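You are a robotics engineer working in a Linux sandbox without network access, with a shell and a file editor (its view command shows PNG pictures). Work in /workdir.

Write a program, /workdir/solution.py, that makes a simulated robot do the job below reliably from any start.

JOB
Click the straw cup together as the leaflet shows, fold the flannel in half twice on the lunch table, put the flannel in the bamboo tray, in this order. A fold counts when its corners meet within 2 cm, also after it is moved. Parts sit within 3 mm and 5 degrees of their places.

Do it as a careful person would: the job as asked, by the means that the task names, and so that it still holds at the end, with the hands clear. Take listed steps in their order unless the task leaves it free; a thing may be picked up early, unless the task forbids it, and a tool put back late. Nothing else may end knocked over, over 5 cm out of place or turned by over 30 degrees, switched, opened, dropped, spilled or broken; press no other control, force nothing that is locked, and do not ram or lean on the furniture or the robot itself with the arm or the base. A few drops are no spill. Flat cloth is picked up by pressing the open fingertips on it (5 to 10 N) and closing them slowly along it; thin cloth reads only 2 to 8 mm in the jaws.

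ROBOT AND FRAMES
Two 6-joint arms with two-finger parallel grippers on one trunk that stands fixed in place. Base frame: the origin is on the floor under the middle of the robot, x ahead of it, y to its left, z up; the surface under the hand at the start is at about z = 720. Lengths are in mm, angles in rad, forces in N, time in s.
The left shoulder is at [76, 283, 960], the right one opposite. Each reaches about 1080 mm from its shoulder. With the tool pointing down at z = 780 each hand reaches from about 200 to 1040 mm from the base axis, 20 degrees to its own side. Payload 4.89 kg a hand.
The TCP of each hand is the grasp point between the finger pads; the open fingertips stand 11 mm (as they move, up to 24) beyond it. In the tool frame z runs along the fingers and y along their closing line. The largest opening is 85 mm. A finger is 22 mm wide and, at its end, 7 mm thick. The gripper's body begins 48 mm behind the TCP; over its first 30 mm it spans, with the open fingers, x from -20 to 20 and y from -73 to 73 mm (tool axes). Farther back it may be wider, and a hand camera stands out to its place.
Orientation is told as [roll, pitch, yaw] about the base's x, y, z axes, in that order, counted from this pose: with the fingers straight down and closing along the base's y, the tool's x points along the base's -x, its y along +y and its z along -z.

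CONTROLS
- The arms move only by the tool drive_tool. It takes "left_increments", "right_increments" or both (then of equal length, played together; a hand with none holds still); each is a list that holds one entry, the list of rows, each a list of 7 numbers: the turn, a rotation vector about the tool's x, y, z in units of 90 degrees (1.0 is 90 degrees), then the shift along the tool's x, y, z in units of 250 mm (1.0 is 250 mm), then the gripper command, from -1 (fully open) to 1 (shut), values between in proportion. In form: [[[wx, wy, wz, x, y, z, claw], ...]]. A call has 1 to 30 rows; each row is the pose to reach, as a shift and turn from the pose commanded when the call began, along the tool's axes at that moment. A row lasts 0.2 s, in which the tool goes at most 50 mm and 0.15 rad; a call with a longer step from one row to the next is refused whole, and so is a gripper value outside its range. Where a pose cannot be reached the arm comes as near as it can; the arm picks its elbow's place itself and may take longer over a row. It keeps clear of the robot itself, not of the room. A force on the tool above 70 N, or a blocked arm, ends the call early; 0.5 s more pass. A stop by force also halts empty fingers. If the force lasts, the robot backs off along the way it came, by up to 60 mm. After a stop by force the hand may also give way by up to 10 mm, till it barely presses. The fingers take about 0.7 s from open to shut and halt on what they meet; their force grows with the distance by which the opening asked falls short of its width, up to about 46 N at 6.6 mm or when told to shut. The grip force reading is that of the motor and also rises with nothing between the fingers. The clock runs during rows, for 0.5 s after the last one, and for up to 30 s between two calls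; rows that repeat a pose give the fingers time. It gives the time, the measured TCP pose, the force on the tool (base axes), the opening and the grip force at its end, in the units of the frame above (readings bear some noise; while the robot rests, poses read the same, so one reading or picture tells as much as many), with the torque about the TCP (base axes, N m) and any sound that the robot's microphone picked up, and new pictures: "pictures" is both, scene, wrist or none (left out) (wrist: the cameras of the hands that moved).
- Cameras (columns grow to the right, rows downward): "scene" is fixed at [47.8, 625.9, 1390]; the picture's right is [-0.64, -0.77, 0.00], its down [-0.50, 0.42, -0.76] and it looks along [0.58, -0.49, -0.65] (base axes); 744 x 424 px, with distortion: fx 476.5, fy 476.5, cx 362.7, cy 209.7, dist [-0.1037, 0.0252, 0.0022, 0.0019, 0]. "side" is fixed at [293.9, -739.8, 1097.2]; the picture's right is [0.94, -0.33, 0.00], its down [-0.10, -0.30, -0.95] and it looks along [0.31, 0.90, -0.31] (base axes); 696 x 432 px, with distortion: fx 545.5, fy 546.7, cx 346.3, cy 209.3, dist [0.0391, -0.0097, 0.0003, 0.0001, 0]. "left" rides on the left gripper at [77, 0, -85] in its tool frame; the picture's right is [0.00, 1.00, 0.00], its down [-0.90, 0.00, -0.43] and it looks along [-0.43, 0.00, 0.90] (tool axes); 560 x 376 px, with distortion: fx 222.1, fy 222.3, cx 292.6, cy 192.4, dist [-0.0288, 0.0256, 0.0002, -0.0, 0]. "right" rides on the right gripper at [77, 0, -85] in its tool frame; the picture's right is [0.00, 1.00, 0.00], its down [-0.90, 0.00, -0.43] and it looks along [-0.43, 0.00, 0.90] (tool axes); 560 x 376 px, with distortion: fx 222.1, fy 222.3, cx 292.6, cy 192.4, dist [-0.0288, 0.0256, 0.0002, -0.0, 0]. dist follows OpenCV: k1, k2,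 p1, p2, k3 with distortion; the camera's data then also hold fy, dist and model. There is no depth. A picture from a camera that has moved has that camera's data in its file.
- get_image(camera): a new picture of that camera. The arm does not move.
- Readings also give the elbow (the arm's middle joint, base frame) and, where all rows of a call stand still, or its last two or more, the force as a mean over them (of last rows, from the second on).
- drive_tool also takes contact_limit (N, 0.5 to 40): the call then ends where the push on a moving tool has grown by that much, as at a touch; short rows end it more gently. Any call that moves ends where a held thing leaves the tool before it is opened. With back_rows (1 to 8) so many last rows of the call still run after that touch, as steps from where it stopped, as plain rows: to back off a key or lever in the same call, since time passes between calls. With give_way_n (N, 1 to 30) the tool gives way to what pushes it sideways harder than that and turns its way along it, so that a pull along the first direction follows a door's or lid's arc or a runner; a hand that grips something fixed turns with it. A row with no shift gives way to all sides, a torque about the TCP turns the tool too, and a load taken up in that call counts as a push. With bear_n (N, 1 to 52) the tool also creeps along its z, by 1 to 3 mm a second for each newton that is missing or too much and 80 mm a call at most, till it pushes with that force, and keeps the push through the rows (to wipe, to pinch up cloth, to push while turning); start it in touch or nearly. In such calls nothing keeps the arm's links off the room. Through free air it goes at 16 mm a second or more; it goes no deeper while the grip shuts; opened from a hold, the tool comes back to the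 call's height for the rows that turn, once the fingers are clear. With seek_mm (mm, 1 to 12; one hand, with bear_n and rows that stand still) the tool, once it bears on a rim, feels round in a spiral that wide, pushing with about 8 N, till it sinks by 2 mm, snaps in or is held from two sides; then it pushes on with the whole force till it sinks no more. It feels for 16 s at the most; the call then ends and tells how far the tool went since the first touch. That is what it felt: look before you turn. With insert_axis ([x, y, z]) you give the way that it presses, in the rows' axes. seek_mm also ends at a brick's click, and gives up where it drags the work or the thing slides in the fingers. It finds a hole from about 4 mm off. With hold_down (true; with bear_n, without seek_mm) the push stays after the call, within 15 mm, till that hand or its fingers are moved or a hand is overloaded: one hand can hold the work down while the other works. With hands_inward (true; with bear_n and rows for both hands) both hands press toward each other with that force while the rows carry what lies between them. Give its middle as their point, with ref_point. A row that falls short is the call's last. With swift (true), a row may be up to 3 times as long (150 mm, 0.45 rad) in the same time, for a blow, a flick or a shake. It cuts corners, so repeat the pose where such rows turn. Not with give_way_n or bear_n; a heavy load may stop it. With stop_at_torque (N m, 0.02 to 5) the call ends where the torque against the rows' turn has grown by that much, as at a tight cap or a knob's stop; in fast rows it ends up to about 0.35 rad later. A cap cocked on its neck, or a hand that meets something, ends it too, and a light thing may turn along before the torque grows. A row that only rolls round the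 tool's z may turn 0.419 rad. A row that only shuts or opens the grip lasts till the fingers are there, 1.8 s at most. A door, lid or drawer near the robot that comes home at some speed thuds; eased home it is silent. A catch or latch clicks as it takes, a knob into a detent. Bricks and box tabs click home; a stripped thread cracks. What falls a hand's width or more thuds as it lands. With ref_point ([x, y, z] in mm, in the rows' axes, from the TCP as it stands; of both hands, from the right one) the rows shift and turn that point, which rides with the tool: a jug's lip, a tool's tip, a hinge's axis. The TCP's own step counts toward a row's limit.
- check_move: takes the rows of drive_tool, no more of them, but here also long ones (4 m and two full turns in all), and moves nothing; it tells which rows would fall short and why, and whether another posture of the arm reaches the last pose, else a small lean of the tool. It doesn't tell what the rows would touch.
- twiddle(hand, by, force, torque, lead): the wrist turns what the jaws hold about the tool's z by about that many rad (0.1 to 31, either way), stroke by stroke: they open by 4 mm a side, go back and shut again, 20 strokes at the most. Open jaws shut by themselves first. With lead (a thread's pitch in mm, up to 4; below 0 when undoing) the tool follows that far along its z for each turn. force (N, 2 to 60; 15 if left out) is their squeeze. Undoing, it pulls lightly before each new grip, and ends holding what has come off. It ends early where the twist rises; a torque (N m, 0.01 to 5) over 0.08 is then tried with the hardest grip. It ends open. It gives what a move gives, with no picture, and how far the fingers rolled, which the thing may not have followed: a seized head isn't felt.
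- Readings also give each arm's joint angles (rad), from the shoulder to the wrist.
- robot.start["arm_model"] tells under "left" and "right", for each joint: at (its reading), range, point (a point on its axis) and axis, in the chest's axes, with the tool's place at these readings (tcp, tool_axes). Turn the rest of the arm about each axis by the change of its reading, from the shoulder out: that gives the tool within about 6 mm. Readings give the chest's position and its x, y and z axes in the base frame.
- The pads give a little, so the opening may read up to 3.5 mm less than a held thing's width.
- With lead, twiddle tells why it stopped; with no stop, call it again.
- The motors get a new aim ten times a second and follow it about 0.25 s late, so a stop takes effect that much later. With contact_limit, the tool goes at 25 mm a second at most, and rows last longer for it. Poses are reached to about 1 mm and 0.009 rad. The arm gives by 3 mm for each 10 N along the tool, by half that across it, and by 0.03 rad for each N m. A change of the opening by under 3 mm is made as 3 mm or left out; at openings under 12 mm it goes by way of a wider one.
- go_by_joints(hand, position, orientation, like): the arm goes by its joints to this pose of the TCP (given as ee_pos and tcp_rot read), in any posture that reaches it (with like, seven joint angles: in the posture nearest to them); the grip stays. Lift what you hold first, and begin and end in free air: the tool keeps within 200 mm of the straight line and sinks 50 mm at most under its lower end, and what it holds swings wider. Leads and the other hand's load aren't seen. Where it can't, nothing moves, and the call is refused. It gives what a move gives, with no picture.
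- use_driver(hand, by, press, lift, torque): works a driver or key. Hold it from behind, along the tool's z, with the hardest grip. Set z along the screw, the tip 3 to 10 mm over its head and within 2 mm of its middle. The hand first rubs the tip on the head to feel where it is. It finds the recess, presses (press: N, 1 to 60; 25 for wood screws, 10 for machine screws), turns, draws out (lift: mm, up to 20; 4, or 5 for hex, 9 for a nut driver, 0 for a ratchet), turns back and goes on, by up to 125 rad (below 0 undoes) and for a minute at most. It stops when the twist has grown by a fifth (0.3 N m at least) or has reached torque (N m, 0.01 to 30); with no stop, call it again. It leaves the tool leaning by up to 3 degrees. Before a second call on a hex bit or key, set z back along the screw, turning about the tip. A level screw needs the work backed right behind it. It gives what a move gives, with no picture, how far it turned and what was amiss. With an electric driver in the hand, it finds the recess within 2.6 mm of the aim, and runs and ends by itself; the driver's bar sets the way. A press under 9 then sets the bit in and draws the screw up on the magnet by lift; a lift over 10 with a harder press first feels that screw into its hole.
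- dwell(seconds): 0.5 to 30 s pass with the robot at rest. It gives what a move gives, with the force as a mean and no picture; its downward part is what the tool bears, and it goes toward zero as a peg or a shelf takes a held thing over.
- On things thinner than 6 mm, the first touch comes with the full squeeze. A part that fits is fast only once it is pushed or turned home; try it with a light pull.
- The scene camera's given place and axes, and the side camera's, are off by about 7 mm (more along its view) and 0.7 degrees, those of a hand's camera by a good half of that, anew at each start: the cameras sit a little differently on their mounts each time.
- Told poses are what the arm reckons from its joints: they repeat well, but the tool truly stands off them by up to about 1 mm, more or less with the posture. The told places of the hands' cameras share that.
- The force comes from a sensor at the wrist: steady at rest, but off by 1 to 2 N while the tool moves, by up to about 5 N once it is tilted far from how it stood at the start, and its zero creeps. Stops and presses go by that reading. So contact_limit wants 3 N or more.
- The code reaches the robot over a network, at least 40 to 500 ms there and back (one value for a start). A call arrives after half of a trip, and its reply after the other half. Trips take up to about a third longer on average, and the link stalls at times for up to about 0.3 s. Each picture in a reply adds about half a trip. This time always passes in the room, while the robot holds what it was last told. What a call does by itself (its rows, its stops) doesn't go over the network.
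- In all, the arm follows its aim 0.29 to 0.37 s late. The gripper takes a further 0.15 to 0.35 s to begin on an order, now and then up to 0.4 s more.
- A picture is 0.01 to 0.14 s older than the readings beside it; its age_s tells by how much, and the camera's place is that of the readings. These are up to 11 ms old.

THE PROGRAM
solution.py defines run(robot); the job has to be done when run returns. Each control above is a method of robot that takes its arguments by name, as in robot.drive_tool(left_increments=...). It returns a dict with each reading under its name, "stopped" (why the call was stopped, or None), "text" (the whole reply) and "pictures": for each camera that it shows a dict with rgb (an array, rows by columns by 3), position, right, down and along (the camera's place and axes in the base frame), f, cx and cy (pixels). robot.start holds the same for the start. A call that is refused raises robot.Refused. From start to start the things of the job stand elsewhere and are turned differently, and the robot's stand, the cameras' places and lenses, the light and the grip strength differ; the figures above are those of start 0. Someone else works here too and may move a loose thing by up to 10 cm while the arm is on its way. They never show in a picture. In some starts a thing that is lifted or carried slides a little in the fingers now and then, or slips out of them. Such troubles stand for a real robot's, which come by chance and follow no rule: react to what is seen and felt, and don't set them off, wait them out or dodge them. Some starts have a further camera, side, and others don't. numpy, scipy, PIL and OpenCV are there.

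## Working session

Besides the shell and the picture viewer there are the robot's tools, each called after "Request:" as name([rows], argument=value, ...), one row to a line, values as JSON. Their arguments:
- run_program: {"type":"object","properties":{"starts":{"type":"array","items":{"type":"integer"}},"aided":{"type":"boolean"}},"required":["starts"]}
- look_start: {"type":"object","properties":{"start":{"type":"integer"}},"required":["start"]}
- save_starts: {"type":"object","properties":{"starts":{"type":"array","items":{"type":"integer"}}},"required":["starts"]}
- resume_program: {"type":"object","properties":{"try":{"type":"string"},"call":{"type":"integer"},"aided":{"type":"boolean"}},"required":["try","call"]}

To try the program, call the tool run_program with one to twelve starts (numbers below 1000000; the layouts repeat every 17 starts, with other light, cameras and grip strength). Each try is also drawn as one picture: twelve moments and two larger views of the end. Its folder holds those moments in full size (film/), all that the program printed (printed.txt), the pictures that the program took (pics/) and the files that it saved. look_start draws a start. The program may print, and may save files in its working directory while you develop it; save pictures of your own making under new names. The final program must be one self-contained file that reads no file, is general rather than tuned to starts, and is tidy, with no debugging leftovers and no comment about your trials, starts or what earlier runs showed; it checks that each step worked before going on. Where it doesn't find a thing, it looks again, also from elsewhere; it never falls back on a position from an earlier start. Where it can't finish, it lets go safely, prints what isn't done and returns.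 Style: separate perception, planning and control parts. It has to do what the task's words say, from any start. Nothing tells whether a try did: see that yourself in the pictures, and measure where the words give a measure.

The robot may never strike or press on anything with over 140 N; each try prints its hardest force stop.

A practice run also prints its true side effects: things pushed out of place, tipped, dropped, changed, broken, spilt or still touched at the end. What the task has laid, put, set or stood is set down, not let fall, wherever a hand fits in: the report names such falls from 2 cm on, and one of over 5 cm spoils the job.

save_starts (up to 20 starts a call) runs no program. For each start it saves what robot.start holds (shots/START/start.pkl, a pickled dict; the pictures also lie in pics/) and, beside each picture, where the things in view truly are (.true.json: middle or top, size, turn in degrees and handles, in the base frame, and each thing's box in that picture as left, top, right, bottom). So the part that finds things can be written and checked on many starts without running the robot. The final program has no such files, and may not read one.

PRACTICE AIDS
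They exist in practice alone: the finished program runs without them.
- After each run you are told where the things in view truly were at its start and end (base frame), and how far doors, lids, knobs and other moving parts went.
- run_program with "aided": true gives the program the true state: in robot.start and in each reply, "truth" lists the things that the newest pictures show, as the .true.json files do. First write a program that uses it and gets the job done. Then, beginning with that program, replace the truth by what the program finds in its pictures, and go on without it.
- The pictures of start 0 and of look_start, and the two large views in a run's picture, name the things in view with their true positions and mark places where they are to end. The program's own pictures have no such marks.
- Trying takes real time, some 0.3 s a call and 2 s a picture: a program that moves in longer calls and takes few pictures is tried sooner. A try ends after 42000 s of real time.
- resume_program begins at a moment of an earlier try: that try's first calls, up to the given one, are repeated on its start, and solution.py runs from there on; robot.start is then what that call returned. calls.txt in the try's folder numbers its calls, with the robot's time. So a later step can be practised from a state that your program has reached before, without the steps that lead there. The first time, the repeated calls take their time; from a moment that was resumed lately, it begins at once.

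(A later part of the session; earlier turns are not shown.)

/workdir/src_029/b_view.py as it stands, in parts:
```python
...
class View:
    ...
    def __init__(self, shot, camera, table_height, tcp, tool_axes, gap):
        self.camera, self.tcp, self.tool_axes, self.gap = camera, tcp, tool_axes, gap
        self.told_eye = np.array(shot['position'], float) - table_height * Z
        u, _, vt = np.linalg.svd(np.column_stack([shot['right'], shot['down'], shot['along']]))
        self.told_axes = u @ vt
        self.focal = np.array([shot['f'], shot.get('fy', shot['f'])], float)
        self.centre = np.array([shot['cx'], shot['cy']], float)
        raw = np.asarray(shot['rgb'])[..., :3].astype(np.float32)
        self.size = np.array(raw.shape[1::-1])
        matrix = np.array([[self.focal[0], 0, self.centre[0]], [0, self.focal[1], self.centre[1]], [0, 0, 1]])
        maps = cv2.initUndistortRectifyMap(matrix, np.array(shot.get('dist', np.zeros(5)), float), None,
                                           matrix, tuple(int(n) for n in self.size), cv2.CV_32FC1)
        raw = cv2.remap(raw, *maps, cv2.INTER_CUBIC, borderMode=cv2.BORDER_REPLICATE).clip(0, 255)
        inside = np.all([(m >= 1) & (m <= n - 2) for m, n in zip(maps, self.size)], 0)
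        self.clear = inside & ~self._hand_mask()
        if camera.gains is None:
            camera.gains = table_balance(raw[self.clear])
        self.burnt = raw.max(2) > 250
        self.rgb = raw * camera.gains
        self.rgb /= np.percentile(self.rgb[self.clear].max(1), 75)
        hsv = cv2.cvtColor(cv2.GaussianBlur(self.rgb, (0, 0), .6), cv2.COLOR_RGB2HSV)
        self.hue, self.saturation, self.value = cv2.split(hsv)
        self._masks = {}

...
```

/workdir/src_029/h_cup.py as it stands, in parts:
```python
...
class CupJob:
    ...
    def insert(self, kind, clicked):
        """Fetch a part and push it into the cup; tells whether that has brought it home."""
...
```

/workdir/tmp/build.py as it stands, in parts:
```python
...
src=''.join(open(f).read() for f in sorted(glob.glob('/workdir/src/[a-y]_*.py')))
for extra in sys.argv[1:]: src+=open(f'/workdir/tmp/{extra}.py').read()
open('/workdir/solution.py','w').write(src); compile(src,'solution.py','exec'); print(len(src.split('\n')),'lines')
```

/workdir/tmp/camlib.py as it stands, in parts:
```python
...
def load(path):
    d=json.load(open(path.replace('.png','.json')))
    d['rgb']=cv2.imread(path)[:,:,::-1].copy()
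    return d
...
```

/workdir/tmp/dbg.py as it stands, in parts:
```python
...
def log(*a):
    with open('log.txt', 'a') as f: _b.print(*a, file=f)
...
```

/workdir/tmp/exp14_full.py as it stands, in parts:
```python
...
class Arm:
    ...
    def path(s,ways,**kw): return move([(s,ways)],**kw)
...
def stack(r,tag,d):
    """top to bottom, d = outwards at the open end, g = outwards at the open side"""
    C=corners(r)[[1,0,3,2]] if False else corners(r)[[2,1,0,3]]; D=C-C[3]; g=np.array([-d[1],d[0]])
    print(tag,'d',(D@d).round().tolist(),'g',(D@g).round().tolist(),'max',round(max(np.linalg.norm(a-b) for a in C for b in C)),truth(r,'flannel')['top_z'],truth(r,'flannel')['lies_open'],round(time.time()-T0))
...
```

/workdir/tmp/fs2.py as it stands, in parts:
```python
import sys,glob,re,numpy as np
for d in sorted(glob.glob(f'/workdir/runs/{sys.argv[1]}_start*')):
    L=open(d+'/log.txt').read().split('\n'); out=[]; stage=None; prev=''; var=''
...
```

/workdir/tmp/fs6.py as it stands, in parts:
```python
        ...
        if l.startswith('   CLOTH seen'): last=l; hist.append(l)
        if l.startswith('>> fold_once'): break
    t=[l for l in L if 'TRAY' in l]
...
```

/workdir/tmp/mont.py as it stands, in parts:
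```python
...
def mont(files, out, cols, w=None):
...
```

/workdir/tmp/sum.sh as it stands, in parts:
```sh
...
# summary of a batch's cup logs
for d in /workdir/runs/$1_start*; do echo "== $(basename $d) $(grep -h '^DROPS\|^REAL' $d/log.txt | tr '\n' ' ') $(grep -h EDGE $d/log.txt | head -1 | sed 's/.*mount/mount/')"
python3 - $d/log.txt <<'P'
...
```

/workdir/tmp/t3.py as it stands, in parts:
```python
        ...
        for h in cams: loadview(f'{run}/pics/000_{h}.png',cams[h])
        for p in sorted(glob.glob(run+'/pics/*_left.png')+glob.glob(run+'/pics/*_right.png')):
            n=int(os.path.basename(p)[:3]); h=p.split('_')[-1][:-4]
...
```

Request:
run_program(starts=[170,171,172,174,176,177,178,179,180,182,184,186], aided=true)

```text
start 170: the program ran to its end; ended at 621 s after 237 calls; force stops 0; side effects: none; picture: runs/030_start170/film.png
truly, at the start (base frame, mm): two-handled cup holder middle [649.0, -45.0, 756.0], turned -11.0 degrees; white cup liner middle [646.0, -169.0, 773.0], turned -93.0 degrees; purple name band middle [639.0, -264.0, 735.0], turned -93.0 degrees; blue straw middle [644.0, -342.0, 790.0], turned -93.0 degrees; yellow cup lid middle [556.0, -168.0, 742.0], turned -93.0 degrees; pink mouthpiece middle [548.0, -252.0, 743.0], turned -93.0 degrees; green straw cover middle [549.0, -322.0, 762.0], turned -93.0 degrees; flannel middle [595.0, 195.0, 738.0], its own corners [[499.0, 207.0, 723.0], [582.0, 133.0, 723.0], [771.0, 226.0, 723.0], [561.0, 301.0, 725.0]], 38% lying open; lunch table top [750.0, 100.0, 720.0], turned 180.0 degrees; cloth tray top [519.0, 421.0, 725.0], turned -70.0 degrees; bamboo tray middle [519.0, 421.0, 729.0], turned -70.0 degrees; cup parts board middle [598.0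, -245.0, 742.0], turned -93.0 degrees; straw cup leaflet middle [914.0, 163.0, 853.0], turned -75.0 degrees
truly, at the end (base frame, mm): two-handled cup holder middle [445.0, -422.0, 756.0], turned -92.0 degrees; white cup liner middle [445.0, -422.0, 773.0], turned 178.0 degrees; purple name band middle [446.0, -422.0, 773.0], turned -67.0 degrees; blue straw middle [444.0, -422.0, 799.0], turned -95.0 degrees; yellow cup lid middle [445.0, -422.0, 823.0], turned -67.0 degrees; pink mouthpiece middle [444.0, -422.0, 866.0], turned -133.0 degrees; green straw cover middle [445.0, -422.0, 855.0], turned -93.0 degrees; flannel middle [521.0, 416.0, 737.0], its own corners [[551.0, 506.0, 728.0], [548.0, 502.0, 748.0], [565.0, 503.0, 737.0], [551.0, 503.0, 733.0]], 27% lying open; lunch table top [750.0, 100.0, 720.0], turned 180.0 degrees; cloth tray top [519.0, 421.0, 725.0], turned -70.0 degrees; bamboo tray middle [519.0, 421.0, 729.0], turned -70.0 degrees; cup parts board middle [598.0, -245.0, 742.0], turned -93.0 degrees; straw cup leaflet middle [914.0, 163.0, 853.0], turned -75.0 degrees

start 171: the program ran to its end; ended at 588 s after 220 calls; force stops 0; side effects: none; picture: runs/030_start171/film.png
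truly, at the start (base frame, mm): two-handled cup holder middle [673.0, -20.0, 756.0], turned 111.0 degrees; white cup liner middle [690.0, -167.0, 773.0], turned -90.0 degrees; purple name band middle [687.0, -263.0, 735.0], turned -90.0 degrees; blue straw middle [695.0, -340.0, 790.0], turned -90.0 degrees; yellow cup lid middle [600.0, -170.0, 742.0], turned -90.0 degrees; pink mouthpiece middle [595.0, -255.0, 743.0], turned -90.0 degrees; green straw cover middle [600.0, -325.0, 762.0], turned -90.0 degrees; flannel middle [645.0, 195.0, 738.0], its own corners [[549.0, 207.0, 723.0], [632.0, 133.0, 723.0], [821.0, 226.0, 723.0], [611.0, 301.0, 725.0]], 38% lying open; lunch table top [800.0, 100.0, 720.0], turned 180.0 degrees; cloth tray top [665.0, 436.0, 725.0], turned -86.0 degrees; cup parts board middle [645.0, -245.0, 742.0], turned -90.0 degrees; bamboo tray middle [665.0, 436.0, 729.0], turned -86.0 degrees
truly, at the end (base frame, mm): two-handled cup holder middle [500.0, -420.0, 756.0], turned 90.0 degrees; white cup liner middle [500.0, -420.0, 773.0], turned 180.0 degrees; purple name band middle [501.0, -419.0, 773.0], turned -70.0 degrees; blue straw middle [500.0, -420.0, 799.0], turned -88.0 degrees; yellow cup lid middle [500.0, -420.0, 823.0], turned -66.0 degrees; pink mouthpiece middle [500.0, -420.0, 866.0], turned -54.0 degrees; green straw cover middle [500.0, -420.0, 855.0], turned -90.0 degrees; flannel middle [666.0, 432.0, 738.0], its own corners [[718.0, 505.0, 728.0], [722.0, 510.0, 742.0], [722.0, 505.0, 737.0], [728.0, 500.0, 728.0]], 27% lying open; lunch table top [800.0, 100.0, 720.0], turned 180.0 degrees; cloth tray top [665.0, 436.0, 725.0], turned -86.0 degrees; bamboo tray middle [665.0, 436.0, 729.0], turned -86.0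 degrees; cup parts board middle [645.0, -245.0, 742.0], turned -90.0 degrees

start 172: the program ran to its end; ended at 704 s after 256 calls; force stops 0; side effects: none; picture: runs/030_start172/film.png
truly, at the start (base frame, mm): two-handled cup holder middle [623.0, -55.0, 756.0], turned -2.0 degrees; white cup liner middle [590.0, -217.0, 773.0], turned -90.0 degrees; purple name band middle [587.0, -313.0, 735.0], turned -90.0 degrees; blue straw middle [595.0, -390.0, 790.0], turned -90.0 degrees; yellow cup lid middle [500.0, -220.0, 742.0], turned -90.0 degrees; pink mouthpiece middle [495.0, -305.0, 743.0], turned -90.0 degrees; green straw cover middle [500.0, -375.0, 762.0], turned -90.0 degrees; flannel middle [545.0, 143.0, 740.0], its own corners [[450.0, 157.0, 723.0], [532.0, 83.0, 723.0], [719.0, 176.0, 723.0], [507.0, 241.0, 757.0]], 35% lying open; lunch table top [700.0, 50.0, 720.0], turned 180.0 degrees; cloth tray top [563.0, 322.0, 725.0], turned -93.0 degrees; cup parts board middle [545.0, -295.0, 742.0], turned -90.0 degrees; bamboo tray middle [563.0, 322.0, 729.0], turned -93.0 degrees; straw cup leaflet middle [868.0, 147.0, 853.0], turned -104.0 degrees
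truly, at the end (base frame, mm): two-handled cup holder middle [398.0, -470.0, 756.0], turned -91.0 degrees; white cup liner middle [398.0, -471.0, 773.0], turned -174.0 degrees; purple name band middle [398.0, -471.0, 773.0], turned -71.0 degrees; blue straw middle [397.0, -471.0, 799.0], turned -85.0 degrees; yellow cup lid middle [398.0, -471.0, 823.0], turned 151.0 degrees; pink mouthpiece middle [397.0, -471.0, 866.0], turned -56.0 degrees; green straw cover middle [398.0, -471.0, 855.0], turned -90.0 degrees; flannel middle [551.0, 317.0, 738.0], its own corners [[627.0, 378.0, 728.0], [620.0, 386.0, 742.0], [617.0, 374.0, 739.0], [620.0, 378.0, 734.0]], 26% lying open; lunch table top [700.0, 50.0, 720.0], turned 180.0 degrees; cloth tray top [563.0, 322.0, 725.0], turned -93.0 degrees; bamboo tray middle [563.0, 322.0, 729.0], turned -93.0 degrees; cup parts board middle [545.0, -295.0, 742.0], turned -90.0 degrees; straw cup leaflet middle [868.0, 147.0, 853.0], turned -104.0 degrees

start 174: the program ran to its end; ended at 747 s after 247 calls; force stops 0; side effects: none; picture: runs/030_start174/film.png
truly, at the start (base frame, mm): two-handled cup holder middle [733.0, -114.0, 756.0], turned 162.0 degrees; white cup liner middle [740.0, -267.0, 773.0], turned -90.0 degrees; purple name band middle [737.0, -363.0, 735.0], turned -90.0 degrees; blue straw middle [745.0, -440.0, 790.0], turned -90.0 degrees; yellow cup lid middle [650.0, -270.0, 742.0], turned -90.0 degrees; pink mouthpiece middle [586.0, -273.0, 728.0], turned -20.0 degrees; green straw cover middle [650.0, -425.0, 762.0], turned -90.0 degrees; flannel middle [695.0, 95.0, 738.0], its own corners [[599.0, 107.0, 723.0], [682.0, 33.0, 723.0], [871.0, 126.0, 723.0],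 [661.0, 201.0, 725.0]], 38% lying open; lunch table top [850.0, 0.0, 720.0], turned 180.0 degrees; cloth tray top [611.0, 342.0, 725.0], turned -60.0 degrees; cup parts board middle [695.0, -345.0, 742.0], turned -90.0 degrees; bamboo tray middle [611.0, 342.0, 729.0], turned -60.0 degrees
truly, at the end (base frame, mm): two-handled cup holder middle [547.0, -522.0, 756.0], turned 90.0 degrees; white cup liner middle [546.0, -523.0, 773.0], turned 164.0 degrees; purple name band middle [546.0, -522.0, 773.0], turned -75.0 degrees; blue straw middle [546.0, -522.0, 799.0], turned -89.0 degrees; yellow cup lid middle [546.0, -523.0, 823.0], turned -81.0 degrees; pink mouthpiece middle [546.0, -523.0, 866.0], turned -107.0 degrees; green straw cover middle [546.0, -523.0, 855.0], turned 165.0 degrees; flannel middle [617.0, 338.0, 737.0], its own corners [[623.0, 435.0, 728.0], [610.0, 424.0, 750.0], [639.0, 426.0, 740.0], [623.0, 431.0, 736.0]], 27% lying open; lunch table top [850.0, 0.0, 720.0], turned 180.0 degrees; cloth tray top [611.0, 342.0, 725.0], turned -60.0 degrees; bamboo tray middle [611.0, 342.0, 729.0], turned -60.0 degrees; cup parts board middle [695.0, -345.0, 742.0], turned -90.0 degrees

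start 176: the program ran to its end; ended at 1084 s after 364 calls; force stops 0; side effects: none; picture: runs/030_start176/film.png
truly, at the start (base frame, mm): two-handled cup holder middle [713.0, -18.0, 756.0], turned 83.0 degrees; white cup liner middle [745.0, -168.0, 773.0], turned -84.0 degrees; purple name band middle [751.0, -263.0, 735.0], turned -84.0 degrees; blue straw middle [767.0, -339.0, 790.0], turned -84.0 degrees; yellow cup lid middle [656.0, -179.0, 742.0], turned -84.0 degrees; pink mouthpiece middle [577.0, -191.0, 728.0], turned -60.0 degrees; green straw cover middle [671.0, -334.0, 762.0], turned -84.0 degrees; flannel middle [695.0, 195.0, 738.0], its own corners [[599.0, 207.0, 723.0], [682.0, 133.0, 723.0], [871.0, 226.0, 723.0], [665.0, 300.0, 724.0]], 37% lying open; lunch table top [850.0, 100.0, 720.0], turned 180.0 degrees; cloth tray top [651.0, 406.0, 725.0], turned -83.0 degrees; cup parts board middle [708.0, -250.0, 742.0], turned -84.0 degrees; bamboo tray middle [651.0, 406.0, 729.0], turned -83.0 degrees
truly, at the end (base frame, mm): two-handled cup holder middle [539.0, -432.0, 756.0], turned 94.0 degrees; white cup liner middle [540.0, -433.0, 773.0], turned -146.0 degrees; purple name band middle [540.0, -432.0, 773.0], turned -55.0 degrees; blue straw middle [540.0, -434.0, 799.0], turned -56.0 degrees; yellow cup lid middle [540.0, -433.0, 823.0], turned -53.0 degrees; pink mouthpiece middle [540.0, -434.0, 866.0], turned 93.0 degrees; green straw cover middle [540.0, -433.0, 855.0], turned 0.0 degrees; flannel middle [646.0, 402.0, 737.0], its own corners [[687.0, 486.0, 728.0], [684.0, 483.0, 747.0], [708.0, 481.0, 737.0], [692.0, 482.0, 732.0]], 28% lying open; lunch table top [850.0, 100.0, 720.0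], turned 180.0 degrees; cloth tray top [651.0, 406.0, 725.0], turned -83.0 degrees; bamboo tray middle [651.0, 406.0, 729.0], turned -83.0 degrees; cup parts board middle [708.0, -250.0, 742.0], turned -84.0 degrees; straw cup leaflet middle [1029.0, 120.0, 853.0], turned -104.0 degrees

start 177: the program ran to its end; ended at 1273 s after 450 calls; force stops 0; side effects: cloth tray was pushed out of place; picture: runs/030_start177/film.png
truly, at the start (base frame, mm): two-handled cup holder middle [690.0, -163.0, 756.0], turned 174.0 degrees; white cup liner middle [690.0, -317.0, 773.0], turned -90.0 degrees; purple name band middle [731.0, -418.0, 734.0], turned -90.0 degrees; blue straw middle [695.0, -490.0, 790.0], turned -90.0 degrees; yellow cup lid middle [600.0, -320.0, 742.0], turned -90.0 degrees; pink mouthpiece middle [755.0, -325.0, 728.0], turned -67.0 degrees; green straw cover middle [600.0, -475.0, 762.0], turned -90.0 degrees; flannel middle [646.0, 39.0, 741.0], its own corners [[523.0, 43.0, 729.0], [632.0, -13.0, 723.0], [795.0, 11.0, 724.0], [627.0, 156.0, 728.0]], 34% lying open; lunch table top [800.0, -50.0, 720.0], turned -180.0 degrees; cloth tray top [647.0, 211.0, 725.0], turned -78.0 degrees; cup parts board middle [645.0, -395.0, 742.0], turned -90.0 degrees; bamboo tray middle [647.0, 211.0, 729.0], turned -78.0 degrees
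truly, at the end (base frame, mm): two-handled cup holder middle [495.0, -569.0, 756.0], turned 90.0 degrees; white cup liner middle [495.0, -569.0, 773.0], turned -106.0 degrees; purple name band middle [495.0, -570.0, 773.0], turned 5.0 degrees; blue straw middle [494.0, -569.0, 799.0], turned -89.0 degrees; yellow cup lid middle [495.0, -569.0, 823.0], turned -80.0 degrees; pink mouthpiece middle [494.0, -569.0, 866.0], turned -105.0 degrees; green straw cover middle [495.0, -569.0, 855.0], turned -15.0 degrees; flannel middle [550.0, 10.0, 741.0], its own corners [[478.0, 77.0, 728.0], [475.0, 71.0, 749.0], [481.0, 67.0, 740.0], [478.0, 66.0, 734.0]], 26% lying open; lunch table top [800.0, -50.0, 720.0], turned -180.0 degrees; cloth tray top [559.0, 58.0, 725.0], turned -143.0 degrees; cup parts board middle [645.0, -395.0, 742.0], turned -90.0 degrees
Not done: put the flannel in the tray (the tray is nowhere to be seen).

start 178: the program ran to its end; ended at 656 s after 253 calls; force stops 0; side effects: none; picture: runs/030_start178/film.png
truly, at the start (base frame, mm): two-handled cup holder middle [749.0, 29.0, 756.0], turned -30.0 degrees; white cup liner middle [738.0, -119.0, 773.0], turned -91.0 degrees; purple name band middle [734.0, -215.0, 735.0], turned -91.0 degrees; blue straw middle [742.0, -292.0, 790.0], turned -91.0 degrees; yellow cup lid middle [648.0, -121.0, 742.0], turned -91.0 degrees; pink mouthpiece middle [642.0, -206.0, 743.0], turned -91.0 degrees; green straw cover middle [647.0, -276.0, 762.0], turned -91.0 degrees; flannel middle [696.0, 244.0, 739.0], its own corners [[599.0, 256.0, 723.0], [682.0, 183.0, 723.0], [871.0, 275.0, 723.0], [661.0, 351.0, 725.0]], 38% lying open; lunch table top [850.0, 150.0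, 720.0], turned 180.0 degrees; cloth tray top [711.0, 452.0, 725.0], turned -101.0 degrees; cup parts board middle [693.0, -196.0, 742.0], turned -91.0 degrees; bamboo tray middle [711.0, 452.0, 729.0], turned -101.0 degrees
truly, at the end (base frame, mm): two-handled cup holder middle [547.0, -371.0, 756.0], turned -90.0 degrees; white cup liner middle [548.0, -371.0, 773.0], turned 180.0 degrees; purple name band middle [548.0, -370.0, 773.0], turned -1.0 degrees; blue straw middle [548.0, -371.0, 799.0], turned -107.0 degrees; yellow cup lid middle [548.0, -371.0, 823.0], turned -99.0 degrees; pink mouthpiece middle [548.0, -371.0, 866.0], turned -48.0 degrees; green straw cover middle [548.0, -371.0, 855.0], turned -91.0 degrees; flannel middle [698.0, 453.0, 737.0], its own corners [[766.0, 502.0, 728.0], [771.0, 515.0, 733.0], [796.0, 493.0, 728.0], [761.0, 506.0, 733.0]], 29% lying open; lunch table top [850.0, 150.0, 720.0], turned 180.0 degrees; cloth tray top [711.0, 452.0, 725.0], turned -101.0 degrees; bamboo tray middle [711.0, 452.0, 729.0], turned -101.0 degrees; cup parts board middle [693.0, -196.0, 742.0], turned -91.0 degrees; straw cup leaflet middle [1020.0, 261.0, 853.0], turned -108.0 degrees

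start 179: the program ran to its end; ended at 631 s after 230 calls; force stops 0; side effects: none; picture: runs/030_start179/film.png
truly, at the start (base frame, mm): two-handled cup holder middle [707.0, -201.0, 756.0], turned -3.0 degrees; white cup liner middle [687.0, -318.0, 773.0], turned -92.0 degrees; purple name band middle [681.0, -414.0, 735.0], turned -92.0 degrees; blue straw middle [686.0, -491.0, 790.0], turned -92.0 degrees; yellow cup lid middle [597.0, -318.0, 742.0], turned -92.0 degrees; pink mouthpiece middle [589.0, -402.0, 743.0], turned -92.0 degrees; green straw cover middle [592.0, -472.0, 762.0], turned -92.0 degrees; flannel middle [645.0, 45.0, 738.0], its own corners [[549.0, 57.0, 723.0], [632.0, -17.0, 723.0], [821.0, 77.0, 723.0], [611.0, 152.0, 725.0]], 38% lying open; lunch table top [800.0, -50.0, 720.0], turned -180.0 degrees; cloth tray top [546.0, 285.0, 725.0], turned -93.0 degrees; cup parts board middle [640.0, -394.0, 742.0], turned -92.0 degrees; bamboo tray middle [546.0, 285.0, 729.0], turned -93.0 degrees
truly, at the end (base frame, mm): two-handled cup holder middle [498.0, -573.0, 756.0], turned -90.0 degrees; white cup liner middle [498.0, -573.0, 773.0], turned 161.0 degrees; purple name band middle [498.0, -573.0, 773.0], turned -74.0 degrees; blue straw middle [498.0, -574.0, 799.0], turned -92.0 degrees; yellow cup lid middle [498.0, -573.0, 823.0], turned -82.0 degrees; pink mouthpiece middle [498.0, -574.0, 866.0], turned -68.0 degrees; green straw cover middle [498.0, -573.0, 855.0], turned -92.0 degrees; flannel middle [535.0, 289.0, 737.0], its own corners [[479.0, 362.0, 728.0], [469.0, 351.0, 747.0], [492.0, 372.0, 737.0], [475.0, 364.0, 739.0]], 27% lying open; lunch table top [800.0, -50.0, 720.0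], turned -180.0 degrees; cloth tray top [546.0, 285.0, 725.0], turned -93.0 degrees; bamboo tray middle [546.0, 285.0, 729.0], turned -93.0 degrees; cup parts board middle [640.0, -394.0, 742.0], turned -92.0 degrees

start 180: the program ran to its end; ended at 741 s after 256 calls; force stops 0; side effects: none; picture: runs/030_start180/film.png
truly, at the start (base frame, mm): two-handled cup holder middle [752.0, -77.0, 756.0], turned -5.0 degrees; white cup liner middle [800.0, -220.0, 769.0], turned 107.0 degrees; purple name band middle [737.0, -313.0, 735.0], turned -90.0 degrees; blue straw middle [745.0, -390.0, 790.0], turned -90.0 degrees; yellow cup lid middle [650.0, -220.0, 742.0], turned -90.0 degrees; pink mouthpiece middle [645.0, -305.0, 743.0], turned -90.0 degrees; green straw cover middle [650.0, -375.0, 762.0], turned -90.0 degrees; flannel middle [695.0, 145.0, 739.0], its own corners [[599.0, 156.0, 723.0], [682.0, 83.0, 723.0], [870.0, 173.0, 723.0], [658.0, 243.0, 744.0]], 37% lying open; lunch table top [850.0, 50.0, 720.0], turned 180.0 degrees; cloth tray top [637.0, 355.0, 725.0], turned -103.0 degrees; cup parts board middle [695.0, -295.0, 742.0], turned -90.0 degrees; bamboo tray middle [637.0, 355.0, 729.0], turned -103.0 degrees
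truly, at the end (base frame, mm): two-handled cup holder middle [548.0, -468.0, 756.0], turned -97.0 degrees; white cup liner middle [549.0, -469.0, 773.0], turned 30.0 degrees; purple name band middle [549.0, -468.0, 773.0], turned -71.0 degrees; blue straw middle [549.0, -469.0, 799.0], turned -77.0 degrees; yellow cup lid middle [549.0, -469.0, 823.0], turned 141.0 degrees; pink mouthpiece middle [549.0, -469.0, 866.0], turned -57.0 degrees; green straw cover middle [549.0, -469.0, 855.0], turned -90.0 degrees; flannel middle [630.0, 350.0, 737.0], its own corners [[584.0, 437.0, 728.0], [579.0, 424.0, 744.0], [609.0, 436.0, 737.0], [589.0, 434.0, 742.0]], 27% lying open; lunch table top [850.0, 50.0, 720.0], turned 180.0 degrees; cloth tray top [637.0, 355.0, 725.0], turned -103.0 degrees; bamboo tray middle [637.0, 355.0, 729.0], turned -103.0 degrees; cup parts board middle [695.0, -295.0, 742.0], turned -90.0 degrees; straw cup leaflet middle [1033.0, 112.0, 853.0], turned -80.0 degrees

start 182: the program ran to its end; ended at 873 s after 281 calls; force stops 0; side effects: none; picture: runs/030_start182/film.png
truly, at the start (base frame, mm): two-handled cup holder middle [682.0, 9.0, 756.0], turned -168.0 degrees; white cup liner middle [690.0, -117.0, 773.0], turned -90.0 degrees; purple name band middle [687.0, -213.0, 735.0], turned -90.0 degrees; blue straw middle [695.0, -290.0, 790.0], turned -90.0 degrees; yellow cup lid middle [600.0, -120.0, 742.0], turned -90.0 degrees; pink mouthpiece middle [595.0, -205.0, 743.0], turned -90.0 degrees; green straw cover middle [600.0, -275.0, 762.0], turned -90.0 degrees; flannel middle [645.0, 245.0, 740.0], its own corners [[550.0, 258.0, 723.0], [632.0, 183.0, 723.0], [820.0, 278.0, 723.0],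 [613.0, 352.0, 741.0]], 37% lying open; lunch table top [800.0, 150.0, 720.0], turned 180.0 degrees; cloth tray top [576.0, 444.0, 725.0], turned -111.0 degrees; bamboo tray middle [576.0, 444.0, 729.0], turned -111.0 degrees; cup parts board middle [645.0, -195.0, 742.0], turned -90.0 degrees; straw cup leaflet middle [982.0, 232.0, 853.0], turned -81.0 degrees
truly, at the end (base frame, mm): two-handled cup holder middle [499.0, -370.0, 756.0], turned -90.0 degrees; white cup liner middle [499.0, -369.0, 773.0], turned 175.0 degrees; purple name band middle [499.0, -369.0, 773.0], turned 166.0 degrees; blue straw middle [500.0, -369.0, 799.0], turned -114.0 degrees; yellow cup lid middle [499.0, -369.0, 823.0], turned 174.0 degrees; pink mouthpiece middle [500.0, -369.0, 866.0], turned -44.0 degrees; green straw cover middle [499.0, -369.0, 855.0], turned -90.0 degrees; flannel middle [573.0, 442.0, 738.0], its own corners [[549.0, 527.0, 728.0], [533.0, 518.0, 745.0], [563.0, 543.0, 728.0], [546.0, 529.0, 734.0]], 28% lying open; lunch table top [800.0, 150.0, 720.0], turned 180.0 degrees; cloth tray top [576.0, 444.0, 725.0], turned -111.0 degrees; bamboo tray middle [576.0, 444.0, 729.0], turned -111.0 degrees; cup parts board middle [645.0, -195.0, 742.0], turned -90.0 degrees; straw cup leaflet middle [982.0, 232.0, 853.0], turned -81.0 degrees

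start 184: the program ran to its end; ended at 704 s after 263 calls; force stops 0; side effects: none; picture: runs/030_start184/film.png
truly, at the start (base frame, mm): two-handled cup holder middle [623.0, -137.0, 756.0], turned 17.0 degrees; white cup liner middle [640.0, -267.0, 773.0], turned -90.0 degrees; purple name band middle [637.0, -363.0, 735.0], turned -90.0 degrees; blue straw middle [645.0, -440.0, 790.0], turned -90.0 degrees; yellow cup lid middle [550.0, -270.0, 742.0], turned -90.0 degrees; pink mouthpiece middle [699.0, -269.0, 728.0], turned -23.0 degrees; green straw cover middle [550.0, -425.0, 762.0], turned -90.0 degrees; flannel middle [596.0, 94.0, 739.0], its own corners [[500.0, 107.0, 723.0], [582.0, 33.0, 723.0], [770.0, 128.0, 723.0], [566.0, 199.0, 724.0]], 36% lying open; lunch table top [750.0, 0.0, 720.0], turned 180.0 degrees; cloth tray top [584.0, 306.0, 725.0], turned -105.0 degrees; cup parts board middle [595.0, -345.0, 742.0], turned -90.0 degrees; bamboo tray middle [584.0, 306.0, 729.0], turned -105.0 degrees; straw cup leaflet middle [914.0, 86.0, 853.0], turned -83.0 degrees
truly, at the end (base frame, mm): two-handled cup holder middle [448.0, -520.0, 756.0], turned 89.0 degrees; white cup liner middle [448.0, -521.0, 773.0], turned -180.0 degrees; purple name band middle [448.0, -520.0, 773.0], turned -59.0 degrees; blue straw middle [449.0, -521.0, 799.0], turned -93.0 degrees; yellow cup lid middle [448.0, -521.0, 823.0], turned -81.0 degrees; pink mouthpiece middle [449.0, -520.0, 867.0], turned -15.0 degrees; green straw cover middle [448.0, -521.0, 855.0], turned 154.0 degrees; flannel middle [574.0, 300.0, 739.0], its own corners [[555.0, 375.0, 728.0], [531.0, 392.0, 737.0], [549.0, 401.0, 728.0], [540.0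, 377.0, 728.0]], 28% lying open; lunch table top [750.0, 0.0, 720.0], turned 180.0 degrees; cloth tray top [584.0, 306.0, 725.0], turned -105.0 degrees; bamboo tray middle [584.0, 306.0, 729.0], turned -105.0 degrees; cup parts board middle [595.0, -345.0, 742.0], turned -90.0 degrees; straw cup leaflet middle [914.0, 86.0, 853.0], turned -83.0 degrees

start 186: the program ran to its end; ended at 755 s after 264 calls; force stops 0; side effects: none; picture: runs/030_start186/film.png
truly, at the start (base frame, mm): two-handled cup holder middle [776.0, -101.0, 756.0], turned -129.0 degrees; white cup liner middle [755.0, -272.0, 773.0], turned -96.0 degrees; purple name band middle [742.0, -367.0, 735.0], turned -96.0 degrees; blue straw middle [742.0, -445.0, 790.0], turned -96.0 degrees; yellow cup lid middle [665.0, -265.0, 742.0], turned -96.0 degrees; pink mouthpiece middle [651.0, -349.0, 743.0], turned -96.0 degrees; green straw cover middle [649.0, -419.0, 762.0], turned -96.0 degrees; flannel middle [695.0, 95.0, 738.0], its own corners [[599.0, 107.0, 723.0], [682.0, 33.0, 723.0], [871.0, 126.0, 723.0], [661.0, 201.0, 725.0]], 38% lying open; lunch table top [850.0, 0.0, 720.0], turned 180.0 degrees; cloth tray top [654.0, 338.0, 725.0], turned -57.0 degrees; cup parts board middle [702.0, -345.0, 742.0], turned -96.0 degrees; bamboo tray middle [654.0, 338.0, 729.0], turned -57.0 degrees
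truly, at the end (base frame, mm): two-handled cup holder middle [547.0, -523.0, 756.0], turned -91.0 degrees; white cup liner middle [547.0, -523.0, 773.0], turned 161.0 degrees; purple name band middle [547.0, -524.0, 773.0], turned -76.0 degrees; blue straw middle [547.0, -524.0, 799.0], turned -88.0 degrees; yellow cup lid middle [547.0, -523.0, 823.0], turned -79.0 degrees; pink mouthpiece middle [547.0, -524.0, 866.0], turned -146.0 degrees; green straw cover middle [547.0, -523.0, 855.0], turned -92.0 degrees; flannel middle [654.0, 341.0, 739.0], its own corners [[666.0, 437.0, 728.0], [676.0, 436.0, 742.0], [669.0, 430.0, 738.0], [669.0, 427.0, 733.0]], 26% lying open; lunch table top [850.0, 0.0, 720.0], turned 180.0 degrees; cloth tray top [654.0, 338.0, 725.0], turned -57.0 degrees; bamboo tray middle [654.0, 338.0, 729.0], turned -57.0 degrees; cup parts board middle [702.0, -345.0, 742.0], turned -96.0 degrees
```

```bash
cd /workdir; python3 tmp/fs2.py 030; bash tmp/sum.sh 030
```

```text
030_start170 23.0 
   spread: (0.38 y217 t55) (0.38 y67 t50) f4/-0 g4.7 f4/0 g5.8 (1.0 y68 t13 [296,298,298,298]r10) 
   fold_o: f5/1 f5/0 g3.2 g-1,10 s-4,24 t22 [297,148,300,145]r7 
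   fold_a: f7/0 g6.8 MAX 13 [[1,-4],[0,9],[0,-3]] z[3,8,10,25] t38 [163,153,142,145]r7 
   put_in: f14/-0 g11.9 MAX 17 [[-3,-1],[-9,11],[-2,-4]] z[8,13,17,28] t38 [141,144,155,161]r11
030_start171 23.0 
   spread: (0.38 y217 t55) (0.41 y65 t49) f4/-0 g4.9 f4/-0 g5.6 (1.0 y45 t12 [298,298,292,298]r8) 
   fold_o: f5/-0 f4/-0 g2.4 g-9,5 s-3,21 t21 [295,145,299,146]r6 
   fold_a: f7/-0 g7.7 MAX 12 [[-9,0],[3,0],[0,0]] z[3,8,11,23] t39 [147,152,147,145]r6 
   put_in: f13/-0 g11.2 MAX 12 [[-6,9],[-1,4],[4,5]] z[8,8,17,22] t38 [154,152,154,153]r8
030_start172 23.0 
   spread: (0.35 y164 t54) (0.42 y1 t49) f4/-0 g4.0 f4/-0 g3.6 (1.0 y10 t10 [294,297,298,303]r6) 
   fold_o: f5/-0 f5/-0 g2.8 g0,-3 s-12,28 t25 [289,144,300,146]r4 
   fold_a: f6/-0 g6.8 MAX 11 [[5,-7],[1,-11],[3,-6]] z[3,10,16,25] t38 [135,158,150,144]r7 
   put_in: f14/-1 g12.0 MAX 12 [[0,-7],[-5,-10],[8,-7]] z[8,14,19,22] t40 [167,151,149,143]r5
030_start174 8 
   spread: (0.38 y117 t55) (0.39 y-36 t51) f4/-0 g5.1 f3/-1 g5.1 (1.0 y-10 t12 [297,300,298,297]r11) 
   fold_o: SLIDE (1.0 y-27 t10 [299,300,300,295]r9) f4/-1 f5/-0 g2.7 g-4,0 s-7,23 t26 [292,146,302,143]r4 
   fold_a: f7/-1 g6.8 MAX 18 [[-2,-7],[-7,5],[-3,-13]] z[3,9,16,26] t36 [161,146,141,150]r9 
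   put_in: f14/-1 g11.9 MAX 29 [[-3,-3],[-17,6],[0,-17]] z[8,16,20,30] t37 [144,156,161,157]r19
030_start176 23.0 
   spread: (0.37 y216 t55) (0.4 y68 t50) f6/-1 g4.8 f4/-1 g6.0 (1.0 y73 t11 [295,301,300,294]r8) 
   fold_o: f4/-1 f4/-1 g2.4 g-7,4 s-4,25 t30 [296,141,303,147]r14 
   fold_a: f7/-1 g6.8 MAX 19 [[-7,-1],[-5,10],[-5,-9]] z[3,9,12,31] t36 [164,143,146,148]r10 
   put_in: f14/-1 g10.8 MAX 24 [[-5,4],[-10,19],[-2,-4]] z[8,12,17,27] t37 [143,153,157,168]r12
030_start177 23.0 
   spread: (0.34 y49 t56) (0.36 y-105 t53) f10/-0 g4.8 f4/-0 g6.4 (0.81 y-94 t30 [252,281,236,303]r30) 
   spread: (0.81 y-94 t30 [250,278,234,300]r31) (0.72 y-121 t34) (0.68 y-129 t36) f4/-1 g6.4 f15/15 g5.2 !!ot between the fingers (0.28 y-214 t57) 
   spread: (0.28 y-214 t57) (0.26 y-110 t55) f18/-0 g12.0 f17/13 g7.2 (0.5 y-143 t53) 
   spread: (0.5 y-143 t53) (0.36 y-118 t48) (0.41 y-81 t43) f4/-0 g6.0 f15/16 g2.9 (0.89 y-88 t38 [296,303,251,278]r17) 
   spread: (0.89 y-88 t38 [294,300,248,275]r18) f4/-0 g4.8 f8/4 g4.0 (0.95 y-68 t24 [295,287,290,291]r9) 
   fold_o: f4/-0 f4/-0 g4.0 g1,-3 s-13,21 t40 [281,151,293,148]r8 
   fold_a: f7/-0 g7.2 MAX 12 [[1,-12],[-2,-11],[2,-7]] z[8,14,20,30] t50 [138,165,144,146]r9 
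   put_in: f17/4 f19/4 f19/4 !! get down to the table MAX 11 [[1,-11],[-2,-10],[4,-6]] z[8,14,20,29] t49 [135,163,143,146]r9 !! is nowhere to be seen !! is nowhere to be seen MAX 11 [[1,-11],[-2,-10],[4,-6]] z[8,14,20,29] t49 [135,163,143,146]r10 !! is nowhere to be seen !! is nowhere to be seen !! is nowhere to be seen
030_start178 8 
   spread: (0.38 y266 t55) (0.4 y108 t51) f4/-0 g3.5 f4/-0 g5.2 (1.0 y101 t12 [293,297,297,299]r8) 
   fold_o: SLIDE (1.0 y112 t10 [300,291,298,298]r7) f4/0 f5/-0 g2.3 g1,3 s-5,14 t28 [293,145,301,146]r6 
   fold_a: f8/-0 g8.1 MAX 36 [[2,-4],[-1,32],[13,5]] z[3,8,3,19] t34 [166,143,157,152]r11 
   put_in: f15/-0 g11.6 MAX 37 [[3,-6],[-3,31],[14,2]] z[8,13,8,13] t36 [155,161,161,185]r23
030_start179 8 
   spread: (0.38 y67 t55) (0.42 y-84 t51) f4/-1 g3.6 f3/-1 g6.4 (1.0 y-109 t11 [296,292,294,301]r9) 
   fold_o: SLIDE (1.0 y-84 t10 [300,289,300,299]r10) f4/-1 f4/-1 g4.0 g3,-2 s-8,27 t35 [292,143,296,145]r7 
   fold_a: f6/-1 g6.8 MAX 25 [[3,-8],[-9,5],[1,-17]] z[3,8,12,25] t43 [163,151,140,151]r14 
   put_in: f14/-0 g12.0 MAX 31 [[4,1],[-12,12],[8,-12]] z[8,19,17,27] t36 [158,145,146,158]r18
030_start180 8 
   spread: (0.37 y164 t55) (0.4 y17 t50) f5/1 g3.6 f4/-0 g4.1 (1.0 y-13 t13 [294,297,298,300]r7) 
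   fold_o: SLIDE (1.0 y10 t10 [300,291,301,300]r6) f5/-0 f6/1 g2.7 g-6,-11 s-11,20 t27 [286,148,301,146]r8 
   fold_a: f7/-0 g10.0 MAX 27 [[-2,-8],[-16,4],[2,-16]] z[3,17,16,28] t43 [160,148,144,155]r12 
   put_in: f13/-1 g10.9 MAX 32 [[-6,-1],[-24,7],[0,-14]] z[8,22,17,24] t41 [166,153,142,158]r15
030_start182 23.0 
   spread: (0.37 y268 t55) (0.39 y113 t51) f4/-0 g4.8 f3/-1 g4.8 (1.0 y84 t11 [295,298,296,297]r8) 
   fold_o: SLIDE (1.0 y110 t9 [301,292,300,297]r6) f4/-1 f5/-0 g2.7 g-3,5 s-10,18 t24 [294,143,297,146]r7 
   fold_a: f6/-1 g7.7 MAX 29 [[0,-6],[-5,15],[-1,-14]] z[3,10,6,24] t40 [165,146,150,138]r11 
   put_in: f14/-1 g12.8 MAX 39 [[4,0],[-5,21],[10,-16]] z[8,14,8,25] t40 [169,150,148,146]r17
030_start184 23.0 
   spread: (0.36 y117 t55) (0.37 y-42 t54) f4/-1 g4.3 f4/-1 g6.2 (1.0 y-55 t12 [294,297,295,298]r8) 
   fold_o: f4/-0 f4/-1 g2.7 g1,5 s-12,21 t25 [291,142,294,147]r9 
   fold_a: f7/-0 g7.4 MAX 26 [[4,-9],[5,17],[10,2]] z[3,7,4,22] t42 [162,144,158,152]r13 
   put_in: f14/-1 g11.7 MAX 29 [[14,-5],[17,21],[29,5]] z[8,8,8,17] t38 [159,153,171,156]r13
030_start186 8 
   spread: (0.38 y117 t55) (0.42 y-27 t50) f4/-1 g3.9 f4/-0 g4.8 (1.0 y-18 t11 [295,299,297,296]r8) 
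   fold_o: f4/-0 f4/-0 g3.2 g1,8 s-5,29 t27 [298,146,299,146]r8 
   fold_a: f7/-0 g6.9 MAX 13 [[5,-4],[7,0],[-1,7]] z[3,6,11,25] t43 [138,156,156,143]r6 
   put_in: f14/-1 g9.2 MAX 15 [[5,-4],[12,-2],[4,10]] z[3,7,11,17] t42 [142,159,152,144]r6 f13/-1 g12.0 !!ft hand does not reach MAX 15 [[2,-1],[11,0],[12,9]] z[3,8,11,15] t40 [150,165,159,154]r5 f14/-1 g12.0 MAX 11 [[-10,-3],[-7,-2],[-7,8]] z[8,13,18,22] t44 [162,162,159,150]r5
== 030_start170 REAL 3978  mount [-3.95, 3.13, -2.3, 0.3, 0.27, 0.16] table 720.0
   |liner ag0.38li |band |lid ag0.40li snap |straw |mouthpiece ag0.38st snap |cover seek rim snap
== 030_start171 REAL 4069  mount [1.12, -5.6, -1.54, 0.06, 0.06, 0.01] table 720.0
   |liner ag0.35li |band |lid snap |straw |mouthpiece ag0.41st snap |cover seek snap
== 030_start172 REAL 4242  mount [1.13, 0.29, -6.06, -0.22, 0.11, 0.01] table 720.0
   [59:the holder has slipped out of the fingers] stock |liner |band |lid [212:the lid has slipped out of the fingers] stock |lid snap |straw |mouthpiece ag0.37st snap |cover seek snap
== 030_start174 REAL 4842  mount [0.04, 3.17, -0.52, -0.44, -0.0, 0.0] table 720.0
   |liner stock ag0.43li |band |lid snap |straw |mouthpiece ag0.39st t102 top snap |cover snap
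== 030_start176 REAL 6841  mount [1.93, 3.45, -4.88, -0.11, -0.25, -0.14] table 720.0
   stock [92:the holder has slipped out of the fingers] stock |liner ag0.44li |band |lid ag0.42li seek snap |straw |mouthpiece ag0.34st ERR326[-1.3, -0.8, -0.8]t91/102 seek rim seek rim seek top [409:the mouthpiece does not go home] stock |mouthpiece top [446:the mouthpiece does not go home] stock |mouthpiece top [482:the mouthpiece does not go home] stock |mouthpiece top [518:the mouthpiece does not go home] stock |mouthpiece top snap |cover seek rim snap
== 030_start177 REAL 9734  mount [4.52, 0.99, 3.74, -0.25, 0.16, 0.02] table 720.0
   [63:the holder has slipped out of the fingers] stock |liner ag0.41li [137:the liner has slipped out of the fingers] stock |liner ag0.42li [195:the liner met nothing where the cup should be] stock |liner |band t13 |lid seek snap |straw |mouthpiece ag0.39st t102 top snap |cover seek snap
== 030_start178 REAL 4075  mount [0.32, 0.82, -1.24, -0.2, 0.42, 0.19] table 720.0
   |liner |band |lid snap |straw |mouthpiece ag0.38st snap |cover seek rim seek rim snap
== 030_start179 REAL 4209  mount [-0.3, -0.28, -5.74, -0.14, -0.07, -0.03] table 720.0
   |liner ag0.38li |band |lid snap |straw |mouthpiece ag0.38st snap |cover snap
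== 030_start180 REAL 4627  mount [-0.63, 1.89, -3.49, -0.34, 0.1, 0.07] table 720.0
   |liner t12 |band seek |lid [185:the lid has slipped out of the fingers] stock |lid seek snap |straw |mouthpiece ag0.36st seek snap |cover snap
== 030_start182 REAL 5306  mount [-0.68, 1.08, -0.74, -0.16, 0.17, 0.07] table 720.0
   [57:the right hand does not reach] stock [100:the holder has slipped out of the fingers] stock |liner |band |lid thud [257:the lid has slipped out of the fingers] stock |lid snap |straw |mouthpiece ag0.38st snap |cover snap
== 030_start184 REAL 4619  mount [-0.74, 2.25, -0.44, 0.01, 0.27, 0.13] table 720.0
   |liner |band |lid ag0.39li seek snap |straw |mouthpiece ag0.38st t102 [275:the mouthpiece has slipped out of the fingers] stock |mouthpiece ag0.43st ERR311[2.0, 0.4, -0.5]t108/102 top snap |cover snap
== 030_start186 REAL 5168  mount [3.63, -1.43, -8.17, -0.19, 0.01, -0.05] table 720.0
   stock |liner ag0.38li |band |lid snap |straw |mouthpiece ag0.43st snap |cover seek snap
```

```bash
cd /workdir; cat > tmp/packs.py <<'E'
import sys,glob,json,re,cv2,numpy as np
sys.path.insert(0,'/workdir/tmp'); from mont import mont
ims=[]
def top(f,c,half,z,px=1.6):
    j=json.load(open(f[:-4]+'.json')); im=cv2.imread(f)
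    R=np.column_stack([j['right'],j['down'],j['along']]); p=np.array(j['position'])
    r=np.arange(half[0],-half[0],-1/px); q=np.arange(half[1],-half[1],-1/px)
    P=np.stack(np.broadcast_arrays(c[0]+r[:,None],c[1]+q[None,:],720.+z),-1)
    L=(P-p)@R; K=np.array([[j['f'],0,j['cx']],[0,j.get('fy',j['f']),j['cy']],[0,0,1]])
    uv=cv2.projectPoints(L.reshape(-1,3),np.zeros(3),np.zeros(3),K,np.array(j['dist'],float))[0].reshape(L.shape[0],L.shape[1],2).astype(np.float32)
    return cv2.remap(im,uv,None,cv2.INTER_CUBIC)
for d in sorted(glob.glob(f'/workdir/runs/{sys.argv[1]}_start*')):
    pics=sorted(glob.glob(d+'/pics/*_right.png')); got={}
    for f in pics[-6:]:
        j=json.load(open(f[:-4]+'.json')); h=round(j['position'][2]-720,-1)
        if h in(330,300) and h not in got: got[h]=f
    L=open(d+'/log.txt').read(); 
    cs=[(float(m[1]),eval(m[2])) for m in re.finditer(r'CLOTH seen .*open ([\d.]+) top [\d.]+ c (\[.*?\])',L[L.rindex('>> fold_once'):])]
    c1=next(c for o,c in cs if .4<o<.6); c2=next(c for o,c in cs if o<.33)
    if len(got)<2: continue
    im=np.hstack([top(got[330],c1,(100,170),8),top(got[300],c2,(100,105),15)])
    im=np.clip((im.astype(float)-60)*1.4,0,255).astype(np.uint8)
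    cv2.putText(im,d[-3:],(5,20),0,.7,(255,0,0),2); ims.append(im)
mont(ims,'/workdir/tmp/m.png',2)
E
python3 tmp/packs.py 030
```

```text
(no output)
```

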